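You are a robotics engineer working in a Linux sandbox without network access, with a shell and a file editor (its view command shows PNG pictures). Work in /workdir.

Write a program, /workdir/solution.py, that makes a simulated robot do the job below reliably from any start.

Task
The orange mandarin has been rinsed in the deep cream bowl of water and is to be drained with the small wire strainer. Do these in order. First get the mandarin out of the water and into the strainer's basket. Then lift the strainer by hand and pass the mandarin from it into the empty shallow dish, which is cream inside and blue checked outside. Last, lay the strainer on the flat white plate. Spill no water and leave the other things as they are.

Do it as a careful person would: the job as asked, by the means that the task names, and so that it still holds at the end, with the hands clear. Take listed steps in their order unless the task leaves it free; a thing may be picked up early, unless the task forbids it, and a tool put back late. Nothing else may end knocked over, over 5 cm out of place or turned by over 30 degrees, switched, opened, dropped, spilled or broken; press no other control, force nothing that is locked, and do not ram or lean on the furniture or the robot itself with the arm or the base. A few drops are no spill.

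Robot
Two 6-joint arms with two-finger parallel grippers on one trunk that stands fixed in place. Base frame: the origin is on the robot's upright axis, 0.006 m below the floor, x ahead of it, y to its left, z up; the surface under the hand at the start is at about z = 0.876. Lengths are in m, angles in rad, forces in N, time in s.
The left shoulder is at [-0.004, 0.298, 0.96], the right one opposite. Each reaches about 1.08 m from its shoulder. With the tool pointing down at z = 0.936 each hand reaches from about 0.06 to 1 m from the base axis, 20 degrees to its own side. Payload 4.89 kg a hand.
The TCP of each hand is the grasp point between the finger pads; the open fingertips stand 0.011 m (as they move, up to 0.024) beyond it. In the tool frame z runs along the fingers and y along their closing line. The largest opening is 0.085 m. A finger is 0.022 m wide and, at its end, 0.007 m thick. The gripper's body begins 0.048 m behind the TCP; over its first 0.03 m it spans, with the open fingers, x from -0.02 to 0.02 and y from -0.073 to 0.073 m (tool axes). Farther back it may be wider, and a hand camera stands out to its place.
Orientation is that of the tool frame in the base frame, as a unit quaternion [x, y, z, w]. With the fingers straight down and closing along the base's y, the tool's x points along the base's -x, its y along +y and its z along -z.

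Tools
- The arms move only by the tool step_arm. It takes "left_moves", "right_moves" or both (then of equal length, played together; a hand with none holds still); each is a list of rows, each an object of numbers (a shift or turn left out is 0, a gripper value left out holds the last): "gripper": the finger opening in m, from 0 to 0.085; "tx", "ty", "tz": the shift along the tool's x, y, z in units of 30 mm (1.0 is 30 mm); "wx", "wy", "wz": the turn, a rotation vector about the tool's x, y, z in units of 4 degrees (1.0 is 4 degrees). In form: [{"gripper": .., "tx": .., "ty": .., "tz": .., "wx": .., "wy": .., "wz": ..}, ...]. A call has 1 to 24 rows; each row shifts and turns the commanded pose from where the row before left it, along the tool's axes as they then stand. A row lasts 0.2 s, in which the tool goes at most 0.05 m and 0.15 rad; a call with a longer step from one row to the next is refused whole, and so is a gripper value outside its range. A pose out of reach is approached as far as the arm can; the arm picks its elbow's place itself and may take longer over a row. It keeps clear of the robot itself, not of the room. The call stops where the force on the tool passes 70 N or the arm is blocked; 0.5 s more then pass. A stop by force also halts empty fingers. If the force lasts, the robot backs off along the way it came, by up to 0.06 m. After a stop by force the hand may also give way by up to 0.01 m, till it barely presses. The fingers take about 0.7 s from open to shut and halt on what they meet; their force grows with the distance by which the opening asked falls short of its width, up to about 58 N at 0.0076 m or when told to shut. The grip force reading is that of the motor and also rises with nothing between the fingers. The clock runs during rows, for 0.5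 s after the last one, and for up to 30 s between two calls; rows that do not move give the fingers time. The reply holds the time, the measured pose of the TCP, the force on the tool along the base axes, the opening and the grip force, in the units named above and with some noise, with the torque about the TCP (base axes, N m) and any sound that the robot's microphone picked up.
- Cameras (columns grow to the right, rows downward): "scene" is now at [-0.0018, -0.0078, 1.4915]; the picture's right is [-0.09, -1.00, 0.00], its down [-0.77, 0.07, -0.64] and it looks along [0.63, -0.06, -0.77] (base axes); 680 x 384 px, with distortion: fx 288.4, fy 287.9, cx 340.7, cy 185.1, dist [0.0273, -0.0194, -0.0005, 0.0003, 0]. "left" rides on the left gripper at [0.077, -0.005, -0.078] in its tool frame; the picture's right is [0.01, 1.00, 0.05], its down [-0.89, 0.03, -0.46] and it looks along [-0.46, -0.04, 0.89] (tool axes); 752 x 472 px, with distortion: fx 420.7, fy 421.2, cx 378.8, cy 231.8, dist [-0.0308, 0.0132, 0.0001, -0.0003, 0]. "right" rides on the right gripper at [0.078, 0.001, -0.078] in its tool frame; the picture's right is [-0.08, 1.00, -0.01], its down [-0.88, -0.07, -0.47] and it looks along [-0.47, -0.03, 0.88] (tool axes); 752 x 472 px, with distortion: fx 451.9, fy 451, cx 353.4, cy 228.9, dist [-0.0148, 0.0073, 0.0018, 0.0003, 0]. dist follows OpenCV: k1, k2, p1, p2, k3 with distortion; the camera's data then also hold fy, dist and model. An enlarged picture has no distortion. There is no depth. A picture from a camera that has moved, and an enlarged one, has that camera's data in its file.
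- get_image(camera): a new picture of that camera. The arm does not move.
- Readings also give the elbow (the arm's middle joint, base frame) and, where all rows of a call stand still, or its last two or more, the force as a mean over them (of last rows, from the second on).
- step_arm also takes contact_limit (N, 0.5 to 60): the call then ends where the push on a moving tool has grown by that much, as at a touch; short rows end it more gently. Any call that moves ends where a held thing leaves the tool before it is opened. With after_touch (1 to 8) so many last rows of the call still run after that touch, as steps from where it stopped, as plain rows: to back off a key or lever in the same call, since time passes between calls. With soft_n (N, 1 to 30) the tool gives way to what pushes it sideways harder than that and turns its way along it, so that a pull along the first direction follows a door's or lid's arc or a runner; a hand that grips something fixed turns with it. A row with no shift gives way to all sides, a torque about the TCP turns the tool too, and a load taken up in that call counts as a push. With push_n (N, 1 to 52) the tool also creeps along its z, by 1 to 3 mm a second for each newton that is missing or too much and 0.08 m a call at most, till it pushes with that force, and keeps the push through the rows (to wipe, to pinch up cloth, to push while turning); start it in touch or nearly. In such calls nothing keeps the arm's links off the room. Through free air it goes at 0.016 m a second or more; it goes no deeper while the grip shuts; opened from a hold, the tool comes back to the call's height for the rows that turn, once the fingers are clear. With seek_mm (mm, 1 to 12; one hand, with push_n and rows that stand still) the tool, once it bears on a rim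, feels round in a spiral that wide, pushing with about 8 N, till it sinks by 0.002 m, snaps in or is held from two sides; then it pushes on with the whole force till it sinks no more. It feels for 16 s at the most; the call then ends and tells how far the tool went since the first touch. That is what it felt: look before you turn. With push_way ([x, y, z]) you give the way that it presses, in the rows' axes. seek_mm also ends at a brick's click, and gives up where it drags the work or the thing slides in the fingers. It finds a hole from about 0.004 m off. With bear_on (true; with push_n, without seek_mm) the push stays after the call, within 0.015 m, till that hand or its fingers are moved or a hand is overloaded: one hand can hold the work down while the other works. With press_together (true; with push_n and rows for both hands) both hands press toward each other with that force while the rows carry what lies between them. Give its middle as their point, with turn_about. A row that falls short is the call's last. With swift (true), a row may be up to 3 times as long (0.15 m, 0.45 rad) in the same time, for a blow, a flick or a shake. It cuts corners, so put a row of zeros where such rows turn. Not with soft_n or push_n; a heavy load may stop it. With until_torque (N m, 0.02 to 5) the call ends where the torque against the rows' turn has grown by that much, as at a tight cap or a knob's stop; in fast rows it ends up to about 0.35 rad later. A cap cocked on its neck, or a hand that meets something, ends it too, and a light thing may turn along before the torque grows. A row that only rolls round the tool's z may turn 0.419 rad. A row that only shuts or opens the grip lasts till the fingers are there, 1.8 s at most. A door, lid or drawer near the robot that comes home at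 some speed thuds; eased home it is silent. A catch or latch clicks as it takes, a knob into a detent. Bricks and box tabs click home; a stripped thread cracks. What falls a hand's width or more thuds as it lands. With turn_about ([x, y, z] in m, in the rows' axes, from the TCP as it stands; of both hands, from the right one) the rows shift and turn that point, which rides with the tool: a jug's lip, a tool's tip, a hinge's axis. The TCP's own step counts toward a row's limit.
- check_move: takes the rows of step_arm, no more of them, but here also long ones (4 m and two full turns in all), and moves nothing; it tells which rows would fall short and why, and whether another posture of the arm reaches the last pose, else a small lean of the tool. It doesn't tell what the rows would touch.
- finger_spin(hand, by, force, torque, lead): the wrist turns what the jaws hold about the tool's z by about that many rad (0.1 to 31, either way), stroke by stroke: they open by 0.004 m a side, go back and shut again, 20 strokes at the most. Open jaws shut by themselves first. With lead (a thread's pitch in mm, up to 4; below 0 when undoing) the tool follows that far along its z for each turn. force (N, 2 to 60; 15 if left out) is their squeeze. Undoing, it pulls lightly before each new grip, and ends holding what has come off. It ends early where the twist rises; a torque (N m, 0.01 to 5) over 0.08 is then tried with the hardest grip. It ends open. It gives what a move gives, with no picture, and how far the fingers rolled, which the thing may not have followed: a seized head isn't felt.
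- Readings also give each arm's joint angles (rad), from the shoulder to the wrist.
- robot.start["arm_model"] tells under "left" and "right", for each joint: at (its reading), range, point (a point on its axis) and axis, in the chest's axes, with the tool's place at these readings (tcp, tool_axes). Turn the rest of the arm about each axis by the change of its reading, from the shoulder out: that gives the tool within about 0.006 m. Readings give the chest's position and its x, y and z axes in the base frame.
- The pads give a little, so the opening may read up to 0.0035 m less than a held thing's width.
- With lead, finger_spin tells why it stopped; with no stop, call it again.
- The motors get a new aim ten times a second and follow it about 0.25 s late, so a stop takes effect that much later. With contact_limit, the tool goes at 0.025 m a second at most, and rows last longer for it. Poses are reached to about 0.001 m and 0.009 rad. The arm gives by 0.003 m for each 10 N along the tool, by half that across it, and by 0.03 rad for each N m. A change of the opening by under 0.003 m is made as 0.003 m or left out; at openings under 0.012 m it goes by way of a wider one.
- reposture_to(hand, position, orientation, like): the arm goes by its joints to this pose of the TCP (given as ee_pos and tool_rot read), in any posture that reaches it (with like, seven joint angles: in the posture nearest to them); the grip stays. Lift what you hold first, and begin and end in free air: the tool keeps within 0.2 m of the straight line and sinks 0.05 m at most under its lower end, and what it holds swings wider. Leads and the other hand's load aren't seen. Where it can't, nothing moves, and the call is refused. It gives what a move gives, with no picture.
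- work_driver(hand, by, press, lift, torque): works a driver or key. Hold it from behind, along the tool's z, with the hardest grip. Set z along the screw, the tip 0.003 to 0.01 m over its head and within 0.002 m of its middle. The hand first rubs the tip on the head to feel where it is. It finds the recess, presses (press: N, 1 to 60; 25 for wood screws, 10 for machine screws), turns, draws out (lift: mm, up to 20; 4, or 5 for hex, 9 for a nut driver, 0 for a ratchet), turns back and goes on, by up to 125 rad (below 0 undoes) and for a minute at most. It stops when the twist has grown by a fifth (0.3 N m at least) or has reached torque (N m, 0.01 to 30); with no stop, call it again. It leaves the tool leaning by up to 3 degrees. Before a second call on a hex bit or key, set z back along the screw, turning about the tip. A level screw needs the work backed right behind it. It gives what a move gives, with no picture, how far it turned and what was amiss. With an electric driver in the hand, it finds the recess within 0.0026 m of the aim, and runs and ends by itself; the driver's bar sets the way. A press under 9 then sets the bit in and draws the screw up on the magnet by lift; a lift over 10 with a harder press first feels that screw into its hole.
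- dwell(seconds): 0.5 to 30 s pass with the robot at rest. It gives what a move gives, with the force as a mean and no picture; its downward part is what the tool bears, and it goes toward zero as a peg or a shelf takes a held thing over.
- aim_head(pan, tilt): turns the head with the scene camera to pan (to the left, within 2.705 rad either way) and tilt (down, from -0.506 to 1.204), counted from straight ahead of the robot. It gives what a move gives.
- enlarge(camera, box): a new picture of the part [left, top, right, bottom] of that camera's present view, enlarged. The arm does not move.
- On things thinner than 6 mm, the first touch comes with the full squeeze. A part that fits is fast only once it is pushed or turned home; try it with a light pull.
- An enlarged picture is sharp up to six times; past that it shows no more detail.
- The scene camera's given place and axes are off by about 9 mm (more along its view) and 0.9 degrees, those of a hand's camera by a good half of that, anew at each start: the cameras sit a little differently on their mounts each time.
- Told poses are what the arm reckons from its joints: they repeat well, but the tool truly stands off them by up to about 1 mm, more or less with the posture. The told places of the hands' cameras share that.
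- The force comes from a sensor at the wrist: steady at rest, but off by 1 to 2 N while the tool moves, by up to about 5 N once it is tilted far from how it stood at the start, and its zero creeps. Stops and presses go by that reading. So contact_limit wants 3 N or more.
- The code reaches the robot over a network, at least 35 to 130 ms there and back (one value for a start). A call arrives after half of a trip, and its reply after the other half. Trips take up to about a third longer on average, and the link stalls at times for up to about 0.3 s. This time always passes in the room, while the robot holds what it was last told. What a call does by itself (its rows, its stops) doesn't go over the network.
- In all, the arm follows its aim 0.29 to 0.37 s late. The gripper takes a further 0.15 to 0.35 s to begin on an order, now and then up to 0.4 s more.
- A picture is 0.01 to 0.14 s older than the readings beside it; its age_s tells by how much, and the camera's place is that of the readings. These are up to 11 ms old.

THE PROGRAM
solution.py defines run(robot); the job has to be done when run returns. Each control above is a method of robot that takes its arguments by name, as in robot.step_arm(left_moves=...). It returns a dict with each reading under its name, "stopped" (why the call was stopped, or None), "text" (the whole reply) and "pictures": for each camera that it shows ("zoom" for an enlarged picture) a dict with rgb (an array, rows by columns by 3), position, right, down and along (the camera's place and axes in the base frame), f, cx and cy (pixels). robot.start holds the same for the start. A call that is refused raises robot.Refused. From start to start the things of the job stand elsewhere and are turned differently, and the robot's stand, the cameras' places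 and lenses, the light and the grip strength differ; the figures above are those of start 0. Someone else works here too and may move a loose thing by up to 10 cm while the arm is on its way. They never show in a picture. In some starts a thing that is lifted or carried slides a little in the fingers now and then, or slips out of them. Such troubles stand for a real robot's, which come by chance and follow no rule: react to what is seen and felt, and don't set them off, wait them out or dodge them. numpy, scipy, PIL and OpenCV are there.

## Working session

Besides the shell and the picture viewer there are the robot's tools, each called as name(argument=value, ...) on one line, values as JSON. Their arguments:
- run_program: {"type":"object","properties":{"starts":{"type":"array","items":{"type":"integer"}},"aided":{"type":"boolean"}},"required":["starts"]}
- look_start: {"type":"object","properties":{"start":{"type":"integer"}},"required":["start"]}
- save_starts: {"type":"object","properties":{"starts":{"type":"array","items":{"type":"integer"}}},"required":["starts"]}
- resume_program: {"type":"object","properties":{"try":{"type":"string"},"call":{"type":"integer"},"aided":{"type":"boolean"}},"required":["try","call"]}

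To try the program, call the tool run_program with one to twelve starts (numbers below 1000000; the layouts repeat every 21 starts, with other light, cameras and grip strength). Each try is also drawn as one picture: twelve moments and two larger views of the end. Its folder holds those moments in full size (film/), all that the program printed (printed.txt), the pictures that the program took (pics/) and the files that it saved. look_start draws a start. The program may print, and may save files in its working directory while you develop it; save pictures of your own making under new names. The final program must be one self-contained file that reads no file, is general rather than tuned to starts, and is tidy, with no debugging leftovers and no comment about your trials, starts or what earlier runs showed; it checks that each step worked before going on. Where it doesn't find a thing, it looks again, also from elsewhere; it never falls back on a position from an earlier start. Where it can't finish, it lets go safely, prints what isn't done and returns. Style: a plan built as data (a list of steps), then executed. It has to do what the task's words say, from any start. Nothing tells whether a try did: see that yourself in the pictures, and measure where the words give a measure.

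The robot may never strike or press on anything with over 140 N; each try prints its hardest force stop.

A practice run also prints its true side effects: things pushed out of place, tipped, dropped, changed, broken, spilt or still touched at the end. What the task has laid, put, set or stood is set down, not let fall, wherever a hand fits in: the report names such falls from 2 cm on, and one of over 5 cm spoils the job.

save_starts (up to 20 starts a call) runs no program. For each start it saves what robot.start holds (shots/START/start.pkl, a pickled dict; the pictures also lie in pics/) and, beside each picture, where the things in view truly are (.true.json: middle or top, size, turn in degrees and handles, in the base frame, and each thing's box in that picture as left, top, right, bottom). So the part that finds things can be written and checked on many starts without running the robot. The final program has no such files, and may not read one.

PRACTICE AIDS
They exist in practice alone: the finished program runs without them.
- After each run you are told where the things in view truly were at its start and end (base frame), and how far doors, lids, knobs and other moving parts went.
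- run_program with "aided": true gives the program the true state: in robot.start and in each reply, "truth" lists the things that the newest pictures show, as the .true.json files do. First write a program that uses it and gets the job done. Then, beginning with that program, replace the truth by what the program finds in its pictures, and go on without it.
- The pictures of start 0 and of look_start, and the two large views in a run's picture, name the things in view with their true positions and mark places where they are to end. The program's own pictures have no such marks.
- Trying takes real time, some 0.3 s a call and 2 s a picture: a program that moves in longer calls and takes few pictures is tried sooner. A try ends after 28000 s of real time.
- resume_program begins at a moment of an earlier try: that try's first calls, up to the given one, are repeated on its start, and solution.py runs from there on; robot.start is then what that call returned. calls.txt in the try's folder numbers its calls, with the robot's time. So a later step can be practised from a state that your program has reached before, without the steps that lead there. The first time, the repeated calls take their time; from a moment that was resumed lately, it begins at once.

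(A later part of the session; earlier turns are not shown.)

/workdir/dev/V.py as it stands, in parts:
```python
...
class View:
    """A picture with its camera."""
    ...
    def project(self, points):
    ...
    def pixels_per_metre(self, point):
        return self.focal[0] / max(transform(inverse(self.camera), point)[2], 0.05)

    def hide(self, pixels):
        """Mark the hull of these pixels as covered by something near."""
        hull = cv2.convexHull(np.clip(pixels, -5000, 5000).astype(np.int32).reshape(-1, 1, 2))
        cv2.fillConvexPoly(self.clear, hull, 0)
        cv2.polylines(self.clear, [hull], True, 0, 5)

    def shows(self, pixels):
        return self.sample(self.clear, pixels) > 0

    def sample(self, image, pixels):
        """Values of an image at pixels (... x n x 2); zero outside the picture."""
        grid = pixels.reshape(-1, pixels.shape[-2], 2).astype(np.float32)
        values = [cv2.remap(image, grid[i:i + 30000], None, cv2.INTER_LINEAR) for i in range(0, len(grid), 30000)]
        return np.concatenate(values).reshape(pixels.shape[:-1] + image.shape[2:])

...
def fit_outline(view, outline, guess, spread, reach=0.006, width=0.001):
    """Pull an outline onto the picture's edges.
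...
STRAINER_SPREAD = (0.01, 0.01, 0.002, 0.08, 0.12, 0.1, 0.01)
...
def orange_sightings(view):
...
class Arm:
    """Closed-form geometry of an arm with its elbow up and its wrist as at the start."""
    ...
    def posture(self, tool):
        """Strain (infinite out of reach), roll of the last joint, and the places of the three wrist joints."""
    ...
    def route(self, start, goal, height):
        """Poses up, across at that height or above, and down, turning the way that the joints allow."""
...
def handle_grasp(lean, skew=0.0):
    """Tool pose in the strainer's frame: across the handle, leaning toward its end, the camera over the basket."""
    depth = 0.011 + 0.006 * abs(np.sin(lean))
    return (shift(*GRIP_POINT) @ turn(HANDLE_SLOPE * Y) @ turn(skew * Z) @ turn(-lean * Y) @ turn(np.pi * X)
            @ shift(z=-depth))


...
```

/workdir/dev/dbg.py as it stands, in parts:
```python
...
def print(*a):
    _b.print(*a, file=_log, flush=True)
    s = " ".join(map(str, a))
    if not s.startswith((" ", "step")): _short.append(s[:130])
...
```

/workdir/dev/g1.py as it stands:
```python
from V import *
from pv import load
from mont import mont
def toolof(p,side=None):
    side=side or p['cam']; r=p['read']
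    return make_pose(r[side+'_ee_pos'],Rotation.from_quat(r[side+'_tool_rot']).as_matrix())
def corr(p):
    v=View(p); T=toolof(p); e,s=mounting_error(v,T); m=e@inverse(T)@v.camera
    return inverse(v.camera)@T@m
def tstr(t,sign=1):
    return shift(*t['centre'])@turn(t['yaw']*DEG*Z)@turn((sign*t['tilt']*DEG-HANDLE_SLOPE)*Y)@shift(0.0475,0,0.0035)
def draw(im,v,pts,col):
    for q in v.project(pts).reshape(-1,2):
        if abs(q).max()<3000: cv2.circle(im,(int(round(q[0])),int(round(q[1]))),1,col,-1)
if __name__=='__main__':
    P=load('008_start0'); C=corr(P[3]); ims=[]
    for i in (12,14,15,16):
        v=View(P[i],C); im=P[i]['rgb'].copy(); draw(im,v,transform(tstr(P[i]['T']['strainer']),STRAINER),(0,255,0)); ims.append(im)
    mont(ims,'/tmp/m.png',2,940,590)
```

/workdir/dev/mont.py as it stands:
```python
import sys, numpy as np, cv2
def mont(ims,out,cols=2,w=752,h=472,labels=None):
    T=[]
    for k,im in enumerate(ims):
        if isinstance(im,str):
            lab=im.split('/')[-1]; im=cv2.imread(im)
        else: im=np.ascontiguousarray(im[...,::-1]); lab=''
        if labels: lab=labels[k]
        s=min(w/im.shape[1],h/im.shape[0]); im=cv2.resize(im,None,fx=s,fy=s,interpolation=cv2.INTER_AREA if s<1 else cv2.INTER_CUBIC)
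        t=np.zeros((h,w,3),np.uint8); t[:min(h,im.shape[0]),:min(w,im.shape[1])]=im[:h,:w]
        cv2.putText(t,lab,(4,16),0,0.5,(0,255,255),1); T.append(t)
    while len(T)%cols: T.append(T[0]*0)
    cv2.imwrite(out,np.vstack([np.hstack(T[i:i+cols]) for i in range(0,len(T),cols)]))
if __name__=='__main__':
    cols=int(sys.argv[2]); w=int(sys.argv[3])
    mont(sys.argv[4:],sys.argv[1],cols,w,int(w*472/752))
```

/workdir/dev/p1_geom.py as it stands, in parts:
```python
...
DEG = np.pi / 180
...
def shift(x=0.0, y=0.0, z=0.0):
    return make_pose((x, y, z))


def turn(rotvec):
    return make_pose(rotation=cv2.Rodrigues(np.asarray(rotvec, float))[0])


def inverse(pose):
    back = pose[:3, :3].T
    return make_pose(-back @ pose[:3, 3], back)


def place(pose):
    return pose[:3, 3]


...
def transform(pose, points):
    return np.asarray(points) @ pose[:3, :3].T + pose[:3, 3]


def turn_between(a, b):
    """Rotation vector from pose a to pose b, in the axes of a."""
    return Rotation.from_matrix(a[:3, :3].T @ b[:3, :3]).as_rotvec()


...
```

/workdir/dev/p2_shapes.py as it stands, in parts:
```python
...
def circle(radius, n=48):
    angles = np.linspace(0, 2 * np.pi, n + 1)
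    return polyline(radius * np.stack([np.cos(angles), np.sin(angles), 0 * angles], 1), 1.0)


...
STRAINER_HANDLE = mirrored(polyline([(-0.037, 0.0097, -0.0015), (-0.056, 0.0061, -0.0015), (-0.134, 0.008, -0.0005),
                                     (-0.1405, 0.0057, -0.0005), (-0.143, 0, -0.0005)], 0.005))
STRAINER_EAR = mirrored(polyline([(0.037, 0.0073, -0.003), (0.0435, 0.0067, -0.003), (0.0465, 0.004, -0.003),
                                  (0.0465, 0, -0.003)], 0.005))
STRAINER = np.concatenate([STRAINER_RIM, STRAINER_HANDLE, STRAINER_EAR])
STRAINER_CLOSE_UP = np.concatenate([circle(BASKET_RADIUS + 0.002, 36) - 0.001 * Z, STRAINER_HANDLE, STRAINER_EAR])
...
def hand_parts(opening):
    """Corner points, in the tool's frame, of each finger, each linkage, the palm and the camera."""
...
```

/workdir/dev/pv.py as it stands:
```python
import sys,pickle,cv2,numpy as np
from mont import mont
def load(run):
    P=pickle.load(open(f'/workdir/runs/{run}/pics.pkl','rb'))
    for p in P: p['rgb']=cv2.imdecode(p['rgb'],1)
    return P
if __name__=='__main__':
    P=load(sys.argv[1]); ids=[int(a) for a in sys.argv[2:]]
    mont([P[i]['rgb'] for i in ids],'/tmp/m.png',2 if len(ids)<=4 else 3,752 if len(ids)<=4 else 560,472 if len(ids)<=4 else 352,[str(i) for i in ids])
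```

View /workdir/runs/009_start0/film.png

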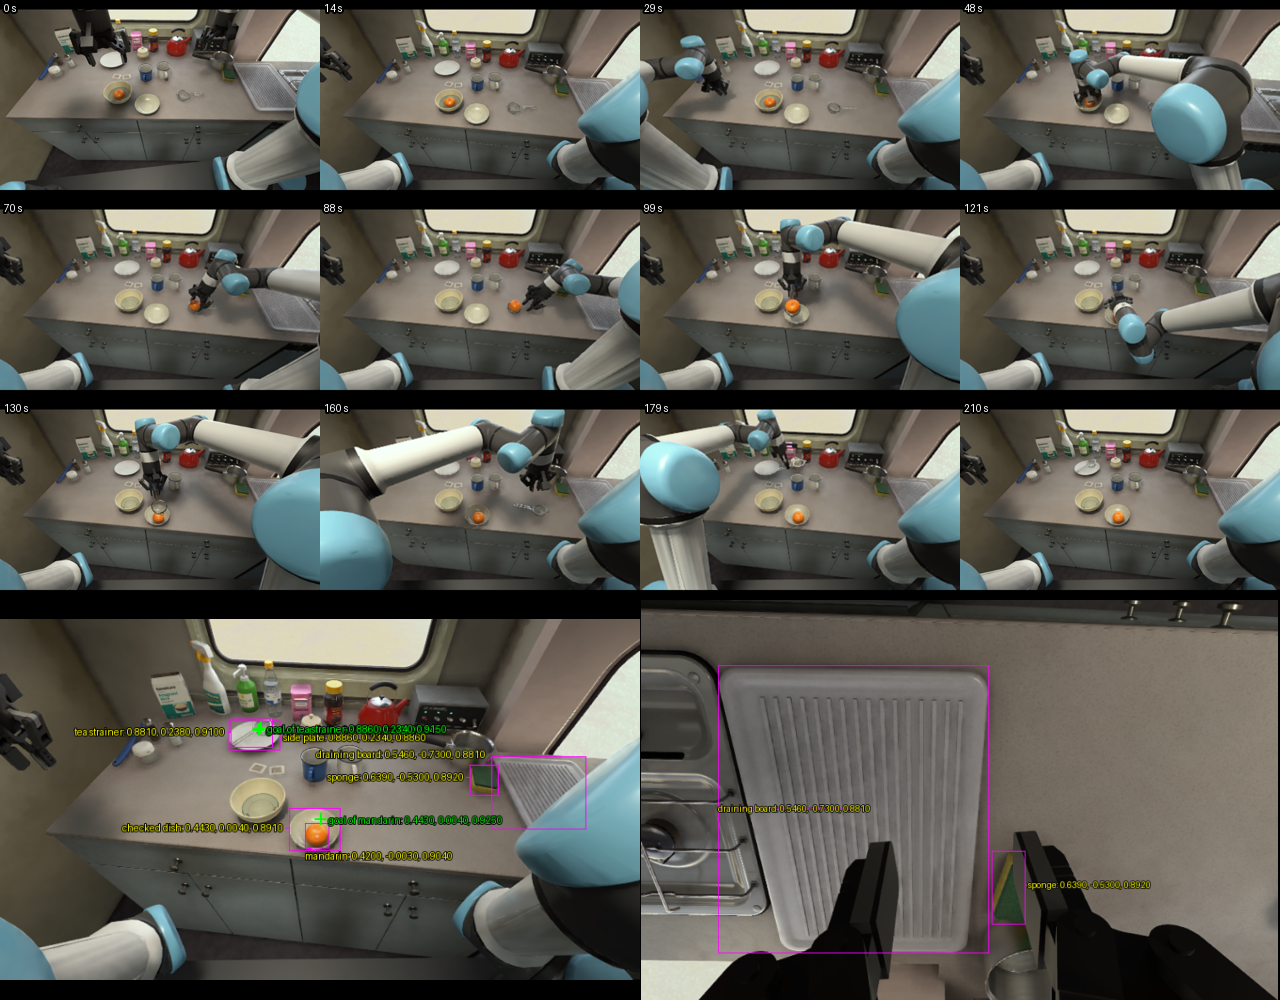

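```bash
cd /workdir/runs; sed -n '/step: take the mandarin/,$p' 009_start1/log.txt | grep -v " pic " | sed 's/stopped in row \([0-9]*\).*/STOP\1/; s/ F \[[^]]*\]//' | cut -c1-170; echo; grep -A8 -m1 "step: lift" 009_start2/log.txt; grep -B5 -m1 "step: lift" 009_start2/log.txt
```

```text
step: take the mandarin
  choose the viewpoint right 0.40 of 56
    #21 t36 left rows 10 [0.3798, 0.4793, 1.2003] w 0.0175 0.1 q6 -0.609 
    #22 t39 right rows 13 [0.4116, -0.2303, 1.116] w 0.0852 0.0 q6 0.19 
  spot strainer True [406.9 -217.5 889.6] err [-1.1 1.5 0.6] ypr [106.1 -13.6 -1.3] [(0.64, 1.0), (0.13, 1.0), (0.98, 1.0), (0.36, 1.0), (0.2, 1.0), (0.98, 1.0)]
    #24 t42 left rows 1 [0.3799, 0.4793, 1.2002] w 0.0772 0.1 q6 -0.609 
  choose the viewpoint left 0.30 of 22
    #25 t45 right rows 13 [0.3592, -0.6202, 1.201] w 0.0852 0.1 q6 -0.972 
    #26 t48 left rows 10 [0.455, 0.2027, 1.1302] w 0.0772 0.1 q6 0.253 
  spot bowl False  []
  spot mandarin True [453.2 226.5 897.0] err [-0.8 0.5 -0.0] in bowl []
  choose the mandarin left 0.19 of 44
    #28 t51 left rows 9 [0.4536, 0.2262, 0.9917] w 0.0772 0.0 q6 -0.571 
  spot bowl False  [(0.21, 1.01)]
  spot mandarin True [453.7 225.6 897.0] err [-0.3 -0.4 -0.0] in bowl [(0.21, 1.01)]
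  choose the mandarin left 0.15 of 1
    #30 t56 left rows 17 [0.4542, 0.2252, 0.9072] w 0.0772 0.0 q6 -0.567 
    #31 t58 left rows 1 [0.4542, 0.2252, 0.9071] w 0.0672 0.0 q6 -0.567 
    #32 t59 left rows 1 [0.4542, 0.2252, 0.9071] w 0.064 0.0 q6 -0.567 
    #33 t61 left rows 1 [0.4541, 0.2252, 0.9071] w 0.0612 0.1 q6 -0.567 
    #34 t62 left rows 1 [0.4542, 0.2251, 0.9074] w 0.0588 8.3 q6 -0.567 
      truth mandarin [0.453, 0.225, 0.956] yaw -73.0 tilt 0
    #35 t66 left rows 13 [0.4534, 0.2254, 0.9668] w 0.0588 7.6 q6 -0.567 
  grip mandarin [-3.7 0.0 19.1]  err [3.2 -2.1 -8.3] None
step: set the mandarin in the basket
  choose the strainer left 0.10 of 44
      truth mandarin [0.396, -0.193, 1.009] yaw -107.0 tilt 14
    #37 t72 left rows 24 [0.3975, -0.1961, 1.0194] w 0.0588 7.4 q6 -0.37 
      truth mandarin [0.397, -0.193, 0.969] yaw -107.0 tilt 14
    #38 t73 left rows 3 [0.3979, -0.196, 0.9791] w 0.0588 8.0 q6 -0.37 
  grip mandarin [-2.0 -0.0 15.8]  err [0.7 -1.2 -5.8] None
  spot strainer True [407.4 -220.1 890.5] err [-0.6 -1.1 1.5] ypr [105.8 -12.1 -1.4] [(0.91, 1.0), (0.91, 1.0)]
  choose the strainer left 0.03 of 1
      truth mandarin [0.394, -0.178, 0.936] yaw -107.0 tilt 13
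    #40 t76 left rows 9 [0.3951, -0.1801, 0.9466] w 0.0588 8.3 q6 -0.38 
  grip mandarin [-2.7 -0.0 17.4]  err [1.3 -0.9 -8.0] None
  spot strainer True [407.4 -219.3 888.0] err [-0.6 -0.3 -1.0] ypr [106.1 -15.2 0.1] [(0.88, 1.0), (0.88, 1.0)]
      truth mandarin [0.394, -0.177, 0.921] yaw -107.0 tilt 12
      truth strainer [0.407, -0.22, 0.89] yaw 106.0 tilt 2
    #42 t80 left rows 14 [0.3952, -0.1792, 0.931] w 0.0588 7.9 q6 -0.387 
      truth mandarin [0.398, -0.177, 0.914] yaw -108.0 tilt 17
      truth strainer [0.409, -0.219, 0.89] yaw 106.0 tilt 3
    #43 t82 left rows 4 [0.3953, -0.1792, 0.931] w 0.0736 0.0 q6 -0.387 
    #44 t83 left rows 1 [0.3953, -0.1792, 0.931] w 0.0776 0.0 q6 -0.387 
    #45 t86 left rows 7 [0.3963, -0.1858, 0.96] w 0.0776 0.0 q6 -0.384 
    #46 t87 left rows 5 [0.3965, -0.1855, 1.01] w 0.0776 0.2 q6 -0.384 
  choose the viewpoint left 0.12 of 56
    #47 t89 left rows 6 [0.3953, -0.2085, 1.1261] w 0.0776 0.0 q6 -0.71 
  spot strainer True [407.9 -217.4 889.6] err [-1.1 1.6 -0.4] ypr [107.3 -13.8 -7.5] [(0.85, 1.0), (0.85, 1.0)]
  spot strainer True [408.0 -217.2 890.2] err [-1.0 1.8 0.2] ypr [107.3 -14.0 -9.5] [(0.87, 1.0), (0.85, 1.01)]
  spot mandarin True [397.5 -175.1 915.5] err [-0.5 1.9 1.5] in strainer [(0.87, 1.0), (0.85, 1.01)]
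step: lift the strainer
  choose the viewpoint right 0.41 of 22
    #49 t95 left rows 20 [0.3775, 0.4798, 1.2008] w 0.0776 0.0 q6 -0.609 
    #50 t98 right rows 13 [0.4054, -0.213, 1.1165] w 0.0852 0.1 q6 0.195 
  spot strainer True [407.1 -216.9 891.4] err [-1.9 2.1 1.4] ypr [105.9 -11.9 1.8] [(0.92, 0.99), (0.89, 1.0)]
    #52 t100 right rows 1 [0.4061, -0.2134, 1.1165] w 0.0404 0.0 q6 0.194 
  choose the strainer right 0.07 of 20
    #53 t104 right rows 15 [0.4249, -0.2788, 0.9507] w 0.0404 0.1 q6 0.911 
  spot strainer True [407.5 -215.6 892.1] err [-1.5 3.4 2.1] ypr [106.4 -11.1 2.3] [(0.81, 1.0), (0.82, 1.0)]
  choose the strainer right 0.07 of 1
    #55 t108 right rows 12 [0.4165, -0.2467, 0.9025] w 0.0404 0.1 q6 0.991 
  spot strainer True [408.1 -215.4 889.3] err [-0.9 3.6 -0.7] ypr [105.7 -14.4 -0.2] [(0.97, 1.0), (0.97, 1.0)]
    #57 t110 right rows 6 [0.4164, -0.2468, 0.9026] w 0.0179 18.6 q6 0.991 
    #58 t111 right rows 1 [0.4164, -0.2468, 0.9026] w 0.0179 63.5 q6 0.991 
      truth mandarin [0.397, -0.177, 0.939] yaw -108.0 tilt 17
      truth strainer [0.408, -0.219, 0.915] yaw 106.0 tilt 3
    #59 t113 right rows 6 [0.4162, -0.2471, 0.9272] w 0.0179 64.0 q6 0.988 
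  grip strainer [67.5 1.5 38.8] [17.4 -0.8 0.4] err [-0.3 3.6 -0.0] [(0.91, 1.0)]
step: tip the mandarin into the dish
  choose the dish right 0.14 of 19
      truth mandarin [0.357, -0.025, 1.03] yaw -19.0 tilt 13
      truth strainer [0.403, -0.013, 1.016] yaw -164.0 tilt 14
    #61 t119 right rows 24 [0.4279, -0.0061, 1.0345] w 0.0179 64.0 q6 0.255 
      truth mandarin [0.366, -0.004, 1.027] yaw -4.0 tilt 13
      truth strainer [0.408, 0.019, 1.015] yaw -150.0 tilt 16
    #62 t121 right rows 4 [0.4296, 0.0325, 1.0341] w 0.0179 63.9 q6 0.094 
  grip strainer [67.3 1.5 38.3] [17.5 -0.7 0.5] err [-3.2 -0.0 -0.7] [(0.91, 1.0)]
  spot dish True [404.2 35.9 896.0] err [-0.8 0.9 15.0] [(0.88, 1.0)]
  choose the dish right 0.01 of 18
      truth mandarin [0.359, 0.009, 1.027] yaw -4.0 tilt 13
      truth strainer [0.401, 0.033, 1.015] yaw -150.0 tilt 16
    #64 t123 right rows 4 [0.423, 0.046, 1.0346] w 0.0179 63.7 q6 0.115 
  grip strainer [67.7 1.4 38.6] [18.0 -0.7 0.4] err [-3.1 -0.9 0.1] [(0.91, 1.0)]
  spot dish True [403.7 35.6 896.0] err [-1.3 0.6 15.0] [(0.9, 1.0)]
  choose the dish right 0.00 of 1
  grip strainer [67.7 1.2 38.6] [18.1 -0.6 0.3] err [-3.0 -0.9 0.2] [(0.91, 1.0)]
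      truth mandarin [0.416, 0.042, 0.972] yaw -9.0 tilt 28
      truth strainer [0.459, 0.066, 0.977] yaw -150.0 tilt 36
    #67 t126 right rows 12 [0.4738, 0.075, 1.0036] w 0.0179 63.7 q6 0.129 
      truth mandarin [0.415, 0.042, 0.933] yaw -10.0 tilt 29
      truth strainer [0.458, 0.066, 0.938] yaw -150.0 tilt 36
    #68 t129 right rows 8 [0.4731, 0.0752, 0.9649] w 0.0179 63.9 q6 0.129 
      truth mandarin [0.415, 0.042, 0.92] yaw -10.0 tilt 29
      truth strainer [0.458, 0.066, 0.925] yaw -149.0 tilt 35
    #69 t132 right rows 20 [0.4734, 0.0754, 0.9513] w 0.0179 63.6 q6 0.131 STOP14
      truth mandarin [0.415, 0.042, 0.922] yaw -10.0 tilt 30
      truth strainer [0.459, 0.066, 0.928] yaw -149.0 tilt 36
    #70 t133 right rows 1 [0.4732, 0.0754, 0.9546] w 0.0179 63.3 q6 0.131 
      truth mandarin [0.412, 0.04, 0.922] yaw -32.0 tilt 61
      truth strainer [0.446, 0.058, 0.953] yaw -149.0 tilt 69
    #71 t139 right rows 24 [0.4453, 0.0584, 0.9851] w 0.0179 63.8 q6 0.15 
      truth mandarin [0.369, 0.017, 0.893] yaw -117.0 tilt 177
      truth strainer [0.428, 0.047, 0.972] yaw 24.0 tilt 95
      truth dish [0.391, 0.025, 0.881] yaw 99.0 tilt 0
    #72 t144 right rows 19 [0.4146, 0.0404, 1.0003] w 0.0179 63.9 q6 0.108 
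      truth strainer [0.427, 0.047, 1.032] yaw 24.0 tilt 95
    #73 t147 right rows 13 [0.4143, 0.0406, 1.0605] w 0.0179 64.0 q6 0.108 
      truth strainer [0.401, 0.033, 1.014] yaw -150.0 tilt 16
    #74 t151 right rows 18 [0.4231, 0.0459, 1.0336] w 0.0179 63.9 q6 0.124 
  grip strainer [64.5 1.8 43.9] [22.7 -0.8 -1.1] err [-2.1 0.3 -1.8] [(0.9, 1.0)]
  grip strainer [64.4 1.7 44.0] [22.9 -0.7 -2.3] err [-2.0 0.3 -1.7] [(0.92, 1.0)]
  spot mandarin False  None
  spot dish True [399.2 11.6 896.0] err [8.2 -13.4 15.0] [(0.24, 1.01), (0.91, 1.02), (0.16, 1.02), (0.24, 0.98)]
  spot mandarin True [378.5 3.0 893.0] err [9.5 -14.0 0.0] in dish [(0.24, 1.01), (0.91, 1.02), (0.16, 1.02), (0.24, 0.98)]
step: take the strainer in a hand that reaches the plate
  grip strainer [64.5 1.3 44.3] [23.8 -0.5 -3.6] err [-2.2 0.1 -1.3] [(0.94, 1.0)]
  choose a bare stretch of the counter right 0.35 of 161
      truth strainer [0.483, -0.22, 0.999] yaw -149.0 tilt 7
    #81 t157 right rows 16 [0.5087, -0.2038, 1.0088] w 0.0179 63.4 q6 -0.182 
  grip strainer [62.4 1.0 41.5] [22.4 -0.3 -4.9] err [-0.0 1.1 -0.8] [(0.89, 1.0)]
      truth strainer [0.481, -0.221, 0.98] yaw -148.0 tilt 8
    #83 t159 right rows 4 [0.5064, -0.2044, 0.9898] w 0.0179 63.5 q6 -0.168 
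      truth strainer [0.48, -0.221, 0.911] yaw -148.0 tilt 8
    #84 t163 right rows 14 [0.5052, -0.2044, 0.9208] w 0.0179 63.6 q6 -0.168 
      truth strainer [0.48, -0.221, 0.894] yaw -149.0 tilt 7
    #85 t167 right rows 24 [0.5057, -0.2041, 0.904] w 0.0179 63.6 q6 -0.169 STOP17
      truth strainer [0.481, -0.221, 0.89] yaw -146.0 tilt 3
    #86 t169 right rows 5 [0.5055, -0.204, 0.9039] w 0.0372 0.1 q6 -0.168 
    #87 t171 right rows 1 [0.5055, -0.204, 0.9039] w 0.0404 0.0 q6 -0.168 
    #88 t173 right rows 6 [0.52, -0.1935, 0.9285] w 0.0404 0.1 q6 -0.159 
    #89 t175 right rows 5 [0.5196, -0.1936, 0.9784] w 0.0404 0.1 q6 -0.159 
  choose the viewpoint left 1.00 of 33
    #90 t179 right rows 16 [0.3618, -0.6191, 1.2014] w 0.0404 0.0 q6 -0.967 
    #91 t183 left rows 20 [0.4372, -0.1815, 1.1236] w 0.0776 0.0 q6 0.862 
  spot strainer True [478.3 -220.9 891.7] err [-2.7 0.1 1.7] ypr [-146.5 -15.8 -0.3] [(0.91, 1.0), (0.45, 1.0)]
    #93 t185 left rows 1 [0.4372, -0.1815, 1.1236] w 0.0396 0.0 q6 0.862 
  choose the strainer left 0.09 of 25
    #94 t188 left rows 10 [0.5209, -0.1918, 0.9553] w 0.0396 0.0 q6 1.203 
  spot strainer True [481.6 -220.7 889.8] err [0.6 0.3 -0.2] ypr [-146.2 -14.2 -0.0] [(0.91, 0.99), (0.91, 0.99)]
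  choose the strainer left 0.09 of 1
    #96 t192 left rows 13 [0.5059, -0.2048, 0.8987] w 0.0396 0.1 q6 1.237 
  spot strainer True [481.4 -221.1 888.2] err [0.4 -0.1 -1.8] ypr [-146.6 -11.7 -4.0] [(0.87, 1.0), (0.98, 0.99)]
    #98 t194 left rows 6 [0.5061, -0.2047, 0.8989] w 0.0179 15.7 q6 1.237 
    #99 t196 left rows 1 [0.5061, -0.2046, 0.8989] w 0.0179 64.0 q6 1.237 
      truth strainer [0.481, -0.221, 0.915] yaw -146.0 tilt 3
    #100 t198 left rows 6 [0.5059, -0.2045, 0.924] w 0.0179 64.1 q6 1.239 
  grip strainer [71.2 0.8 24.6] [8.7 -1.1 -1.5] err [0.4 0.0 -2.3] [(0.95, 1.0)]
step: lay the strainer on the plate
  choose the plate left 0.08 of 15
      truth strainer [0.691, 0.122, 1.012] yaw -108.0 tilt 4
    #102 t204 left rows 24 [0.7006, 0.15, 1.0222] w 0.0179 63.7 q6 1.319 
      truth strainer [0.805, 0.309, 1.013] yaw -88.0 tilt 5
    #103 t207 left rows 11 [0.8039, 0.3392, 1.0234] w 0.0179 63.5 q6 1.41 
  grip strainer [70.8 -0.2 24.6] [7.9 -0.7 -2.1] err [0.6 1.5 -2.8] [(0.87, 1.0)]
  spot plate True [792.0 319.4 886.0] err [1.0 -0.6 10.0] [(0.96, 1.0)]
  choose the plate left 0.05 of 16
      truth strainer [0.791, 0.325, 1.011] yaw -88.0 tilt 5
    #105 t209 left rows 4 [0.7907, 0.3542, 1.0224] w 0.0179 63.2 q6 1.388 
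  grip strainer [71.3 0.6 25.1] [8.3 -0.9 -2.8] err [0.6 1.0 -2.2] [(0.85, 1.0)]
  spot plate True [791.6 319.5 886.0] err [0.6 -0.5 10.0] [(0.96, 1.0)]
  choose the plate left 0.05 of 1
      truth strainer [0.791, 0.325, 0.991] yaw -88.0 tilt 6
    #107 t210 left rows 4 [0.7903, 0.3545, 1.0015] w 0.0179 64.0 q6 1.381 
      truth strainer [0.792, 0.327, 0.921] yaw -88.0 tilt 6
    #108 t214 left rows 14 [0.7908, 0.3563, 0.9321] w 0.0179 63.2 q6 1.379 
      truth strainer [0.791, 0.326, 0.904] yaw -88.0 tilt 6
    #109 t218 left rows 24 [0.7899, 0.3556, 0.9151] w 0.0179 63.5 q6 1.389 STOP17
      truth strainer [0.793, 0.327, 0.9] yaw -88.0 tilt 6
    #110 t221 left rows 5 [0.7898, 0.3555, 0.9152] w 0.0376 0.1 q6 1.389 
    #111 t222 left rows 1 [0.7898, 0.3556, 0.9152] w 0.0404 0.1 q6 1.389 
    #112 t224 left rows 6 [0.789, 0.364, 0.9441] w 0.0404 0.1 q6 1.375 
    #113 t226 left rows 5 [0.7884, 0.3642, 0.9938] w 0.0404 0.1 q6 1.375 
  choose the viewpoint left 0.69 of 44
    #114 t229 left rows 13 [0.7029, 0.3078, 1.1543] w 0.0404 0.0 q6 0.34 
  spot plate True [790.4 319.2 886.0] err [-0.6 -0.8 10.0] [(0.98, 1.0)]
  spot strainer True [790.3 327.7 900.3] err [-2.7 0.7 0.3] ypr [-88.1 -8.4 -1.4] [(0.85, 0.99), (0.44, 1.0)]
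step: withdraw the hands
    #116 t233 left rows 12 [0.3806, 0.4791, 1.2004] w 0.0404 0.0 q6 -0.599 
Done.

step: lift the strainer
    #47 t83 left rows 1 [0.5307, -0.1485, 1.1014] w 0.0396 0.0 F [1.0, 0.1, -1.2] q6 1.403 
  choose the strainer left 0.40 of 19
Setback: the arm has no way to that pose
  choose the viewpoint left 0.31 of 66
    #48 t84 left rows 4 [0.5319, -0.1494, 1.1003] w 0.0396 0.1 F [1.7, -0.1, -0.3] q6 1.403 
    #49 pic 16 left
  spot strainer True [572.4 -172.8 893.4] err [0.4 0.2 0.4] ypr [41.6 -14.1 0.6] [(0.9, 1.0), (0.8, 0.99)]
  spot strainer True [572.2 -172.8 893.5] err [0.2 0.2 0.5] ypr [41.6 -14.3 1.3] [(0.88, 1.0), (0.8, 0.99)]
    #45 t81 left rows 6 [0.5307, -0.1484, 1.1021] w 0.0776 0.0 F [1.5, -0.3, -0.6] q6 1.403 
    #46 pic 15 left
  spot strainer True [573.4 -173.0 891.9] err [1.4 0.0 -1.1] ypr [41.6 -14.9 -1.3] [(0.9, 1.01), (0.71, 0.99)]
  spot strainer True [573.0 -173.1 892.1] err [1.0 -0.1 -0.9] ypr [41.7 -15.3 -0.0] [(0.9, 1.01), (0.87, 1.0)]
  spot mandarin True [602.4 -143.5 918.6] err [-0.6 0.5 1.6] in strainer [(0.9, 1.01), (0.87, 1.0)]
step: lift the strainer
```

```bash
cd /workdir/dev; cat > g4.py <<'E'
from g1 import *
import pickle
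np.set_printoptions(precision=2,suppress=True,linewidth=200)
P=load('009_start2'); st=pickle.load(open('../shots/2/start.pkl','rb'))
arm=Arm(st['arm_model']['left'],np.array(st['chest position']))
a=toolof(P[15]); S=tstr(P[15]['T']['strainer'])
print(arm.posture(a)[:2])
for lean in (25,30,35,40):
    g=S@handle_grasp(lean*DEG)@shift(z=-.06); print(lean,arm.posture(g)[:2],arm.posture(shift(z=.07)@g)[:2])
    try: print(len(arm.route(a,g,1.02)))
    except Setback: print('none')
P=load('009_start1')
for i,p in enumerate(P[:14]):
    if p['cam']=='left' and i>8:
        v=View(p); c=p['T']['bowl']['centre']; rim=shift(c[0],c[1],c[2]+.032)
        for s in orange_sightings(v): v.hide(s.hull)
        def colours(radii, depth):
            pixels = v.project(transform(rim, np.concatenate([circle(r * .0747)[:, 0] for r in radii]) - depth * Z))
            return np.log(v.sample(v.colour, pixels)[v.shows(pixels)])
        print(i,[np.median(colours([r],0),0) for r in (.45,.6,.75,.88)],np.median(colours((1.3,1.5,1.7),.066),0))
E
python3 g4.py 2>&1 | grep -v Warn; python3 pv.py 009_start1 10 11 23 27
```

```text
  return _methods._mean(a, axis=axis, dtype=dtype,
  ret = um.true_divide(
(np.float64(0.04243500443651723), np.float64(-1.4038342287763264))
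25 (np.float64(0.07794317237736989), np.float64(1.5551240119554235)) (np.float64(0.23880526306572905), np.float64(1.5551240119554235))
32
30 (np.float64(0.10116766745665567), np.float64(1.5185259328402638)) (np.float64(0.2710643779615185), np.float64(1.5185259328402638))
none
35 (np.float64(0.1400246674549591), np.float64(1.4799837552991801)) (np.float64(0.31833116157262564), np.float64(1.4799837552991801))
none
40 (np.float64(0.1969450657593303), np.float64(1.43866686392398)) (np.float64(0.38276616179376033), np.float64(1.43866686392398))
none
10 [array([-0.47, -0.45, -0.56], dtype=float32), array([-0.34, -0.32, -0.44], dtype=float32), array([-0.2 , -0.18, -0.3 ], dtype=float32), array([ 0.04, -0.  , -0.23], dtype=float32)] [0.06 0.05 0.01]
11 [array([-0.29, -0.23, -0.29], dtype=float32), array([-0.27, -0.22, -0.32], dtype=float32), array([-0.16, -0.17, -0.28], dtype=float32), array([ 0.03,  0.01, -0.11], dtype=float32)] [ 0.05  0.   -0.08]
12 [array([-0.21, -0.23, -0.33], dtype=float32), array([-0.19, -0.2 , -0.28], dtype=float32), array([-0.31, -0.26, -0.29], dtype=float32), array([-0.  ,  0.01, -0.04], dtype=float32)] [-0.07 -0.09 -0.06]
13 [array([nan, nan, nan], dtype=float32), array([nan, nan, nan], dtype=float32), array([nan, nan, nan], dtype=float32), array([nan, nan, nan], dtype=float32)] [nan nan nan]
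```

View /tmp/m.png

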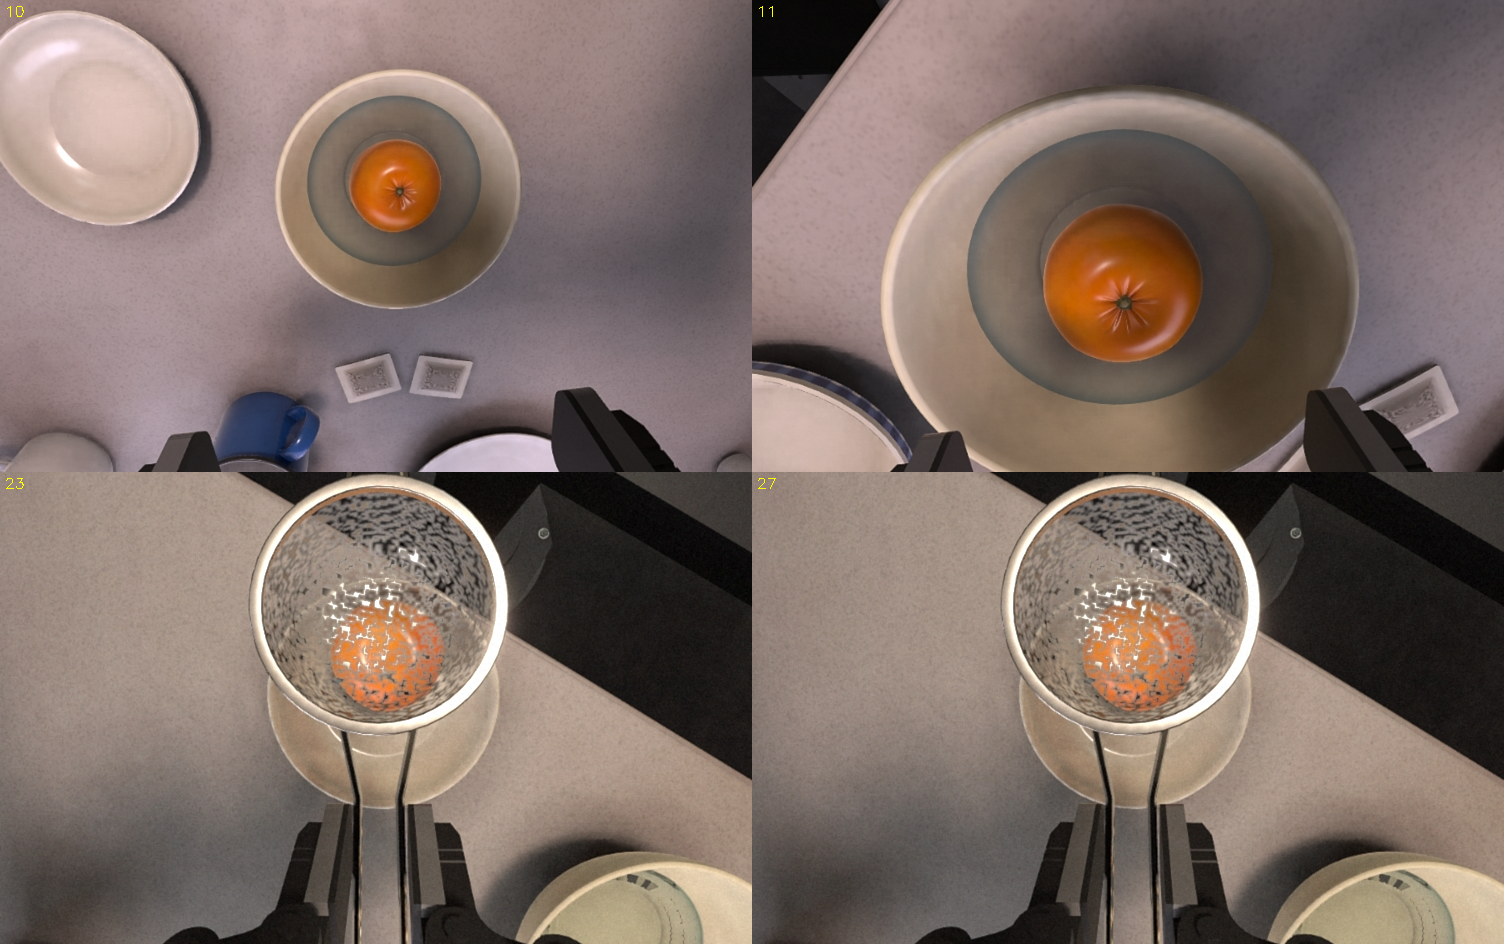

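```bash
cd /workdir/dev; cat > g5.py <<'E'
from g1 import *
import sys
np.set_printoptions(precision=1,suppress=True,linewidth=200)
W=[STRAINER_HANDLE,STRAINER_EAR]
MODELS={'mid':STRAINER,'outer':STRAINER_CLOSE_UP,'both':np.concatenate([circle(.0357,36)-.001*Z,circle(.0324,36)]+W),
 'outer0':np.concatenate([circle(.0353,36)]+W),'both0':np.concatenate([circle(.0353,36),circle(.0323,36)]+W)}
def items(runs):
  for run in runs:
    P=load(run); C={'left':corr(P[2]),'right':corr(P[3])}
    for i,p in enumerate(P):
        if p['cam']=='scene' or i<5: continue
        v=View(p,C[p['cam']]); S=tstr(p['T']['strainer'])
        for s in orange_sightings(v): v.hide(s.hull)
        for part in hand_parts(p['read'][p['cam']+'_grip_width'])[:4]: v.hide(v.project(transform(toolof(p),part)))
        if v.pixels_per_metre(place(S))<2000 or v.shows(v.project(transform(S,STRAINER[:,0]))).mean()<.15: continue
        loaded=np.linalg.norm(place(S)-p['T']['mandarin']['centre'])<.016
        held=p['read'][p['cam']+'_grip_width']<.025; fruit=.05<p['read'][p['cam']+'_grip_width']<.065
        yield run,i,v,S,('seat' if fruit else ('held' if held else 'free')+('L' if loaded else 'E'))
if __name__=='__main__':
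  R={}
  for run,i,v,S,kind in items(['009_start0','009_start1','009_start11']):
    for n,O in MODELS.items():
        f=fit_outline(v,O,S@turn(-3*DEG*Y),STRAINER_SPREAD)
        R.setdefault((kind,n),[]).append([*place(inverse(S)@f.pose)*1e3,*turn_between(S,f.pose)/DEG,f.support*10,(f.scale-1)*100])
  for k in sorted(R): print(k,len(R[k]),np.mean(R[k],0),np.std(R[k],0))
E
python3 g5.py
```

```text
('freeE', 'both') 4 [-0.8  0.5  1.4 -0.7 -4.6  0.4  9.   0.4] [0.7 0.3 0.4 1.6 0.8 0.4 0.2 0.2]
('freeE', 'both0') 4 [-0.8  0.6  1.6 -0.7 -4.8  0.4  9.   0.5] [0.7 0.3 0.4 1.6 0.8 0.4 0.2 0.2]
('freeE', 'mid') 4 [-1.8  0.4  0.1 -1.9 -4.2  0.2  9.5  0.1] [1.1 0.4 1.2 2.2 1.5 0.7 0.3 0.3]
('freeE', 'outer') 4 [-0.7  0.5  0.2 -3.  -3.3  0.2  9.4  0.1] [0.3 0.4 1.1 1.6 1.4 0.6 0.2 0.3]
('freeE', 'outer0') 4 [-0.8  0.4  0.5 -3.1 -3.6  0.2  9.4  0.2] [0.3 0.4 1.2 1.7 1.3 0.6 0.2 0.3]
('freeL', 'both') 6 [-0.2  0.6 -0.2 -0.1 -2.3  0.6  8.8 -0.1] [0.4 0.3 0.7 2.8 0.9 0.3 0.2 0.2]
('freeL', 'both0') 6 [-0.4  0.6 -0.1 -0.4 -2.6  0.6  8.9 -0. ] [0.4 0.2 0.7 1.8 1.  0.3 0.2 0.2]
('freeL', 'mid') 6 [ 1.1  0.5 -0.3  1.  -1.4  0.6  9.5 -0.1] [0.5 0.3 0.3 2.9 1.  0.4 0.4 0.1]
('freeL', 'outer') 6 [ 0.9  0.6  0.2 -1.1 -2.5  0.5  9.1  0. ] [1.6 0.5 0.5 2.2 0.8 0.5 0.5 0.2]
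('freeL', 'outer0') 6 [ 1.2  0.6  0.5 -0.1 -2.5  0.5  9.1  0.2] [1.6 0.5 0.3 3.  1.5 0.4 0.5 0.2]
('heldE', 'both') 20 [-1.3 -0.   0.6 -0.1 -3.  -0.1  8.8  0.2] [0.4 0.6 2.  2.6 3.3 0.6 0.5 0.6]
('heldE', 'both0') 20 [-1.4 -0.   0.8 -0.5 -3.2 -0.2  8.7  0.2] [0.4 0.5 2.  2.3 2.9 0.6 0.6 0.6]
('heldE', 'mid') 20 [ 0.2  0.  -0.5 -2.1 -0.4  0.   9.4 -0.1] [0.6 0.5 2.  4.8 3.1 0.4 0.3 0.5]
('heldE', 'outer') 20 [-0.2 -0.1 -1.  -1.1 -1.  -0.1  9.  -0.3] [1.6 0.7 1.5 5.  3.5 0.5 0.4 0.5]
('heldE', 'outer0') 20 [-0.1 -0.1 -0.9 -1.2 -1.1 -0.1  9.  -0.3] [1.5 0.7 1.7 5.2 3.8 0.6 0.4 0.5]
('heldL', 'both') 12 [ 1.1 -0.1 -0.5  1.  -1.9  0.3  9.5 -0.2] [1.6 0.7 0.9 2.1 2.2 0.4 0.5 0.2]
('heldL', 'both0') 12 [ 1.7 -0.  -0.2  2.3 -1.7  0.4  9.3 -0.1] [1.4 0.7 0.8 2.4 1.6 0.4 0.8 0.2]
('heldL', 'mid') 12 [ 0.8 -0.3 -0.1  0.5 -2.1  0.1  9.7 -0. ] [0.3 0.6 0.3 0.7 1.8 0.4 0.4 0.1]
('heldL', 'outer') 12 [ 1.7 -0.2 -0.2  1.7 -2.1  0.3  9.7 -0.1] [1.8 0.7 0.9 2.7 2.6 0.4 0.3 0.2]
('heldL', 'outer0') 12 [ 2.2 -0.2 -0.2  2.  -1.4  0.3  9.5 -0.1] [1.1 0.7 0.8 2.7 1.8 0.5 0.7 0.2]
('seat', 'both') 6 [-0.6  0.2 -0.5  0.   0.6 -0.6  8.4 -0.2] [0.2 0.5 0.2 0.5 2.6 0.5 0.5 0.1]
('seat', 'both0') 6 [-0.3  0.1 -0.1  0.1  0.3 -0.5  8.5 -0. ] [0.5 0.5 0.1 0.5 1.9 0.4 0.4 0. ]
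('seat', 'mid') 6 [ 0.5 -0.7 -0.5  2.6 -2.9  1.2  8.9 -0.2] [0.5 0.6 0.9 2.5 3.1 1.3 0.7 0.3]
('seat', 'outer') 6 [-0.4  0.2 -0.3  0.1 -0.8 -0.4  9.1 -0.1] [0.1 0.5 0.2 1.2 1.1 0.4 0.6 0.1]
('seat', 'outer0') 6 [-0.1  0.4 -0.4 -0.1 -1.  -0.3  9.2 -0.1] [0.6 0.4 1.  1.1 2.  0.2 0.5 0.3]
```

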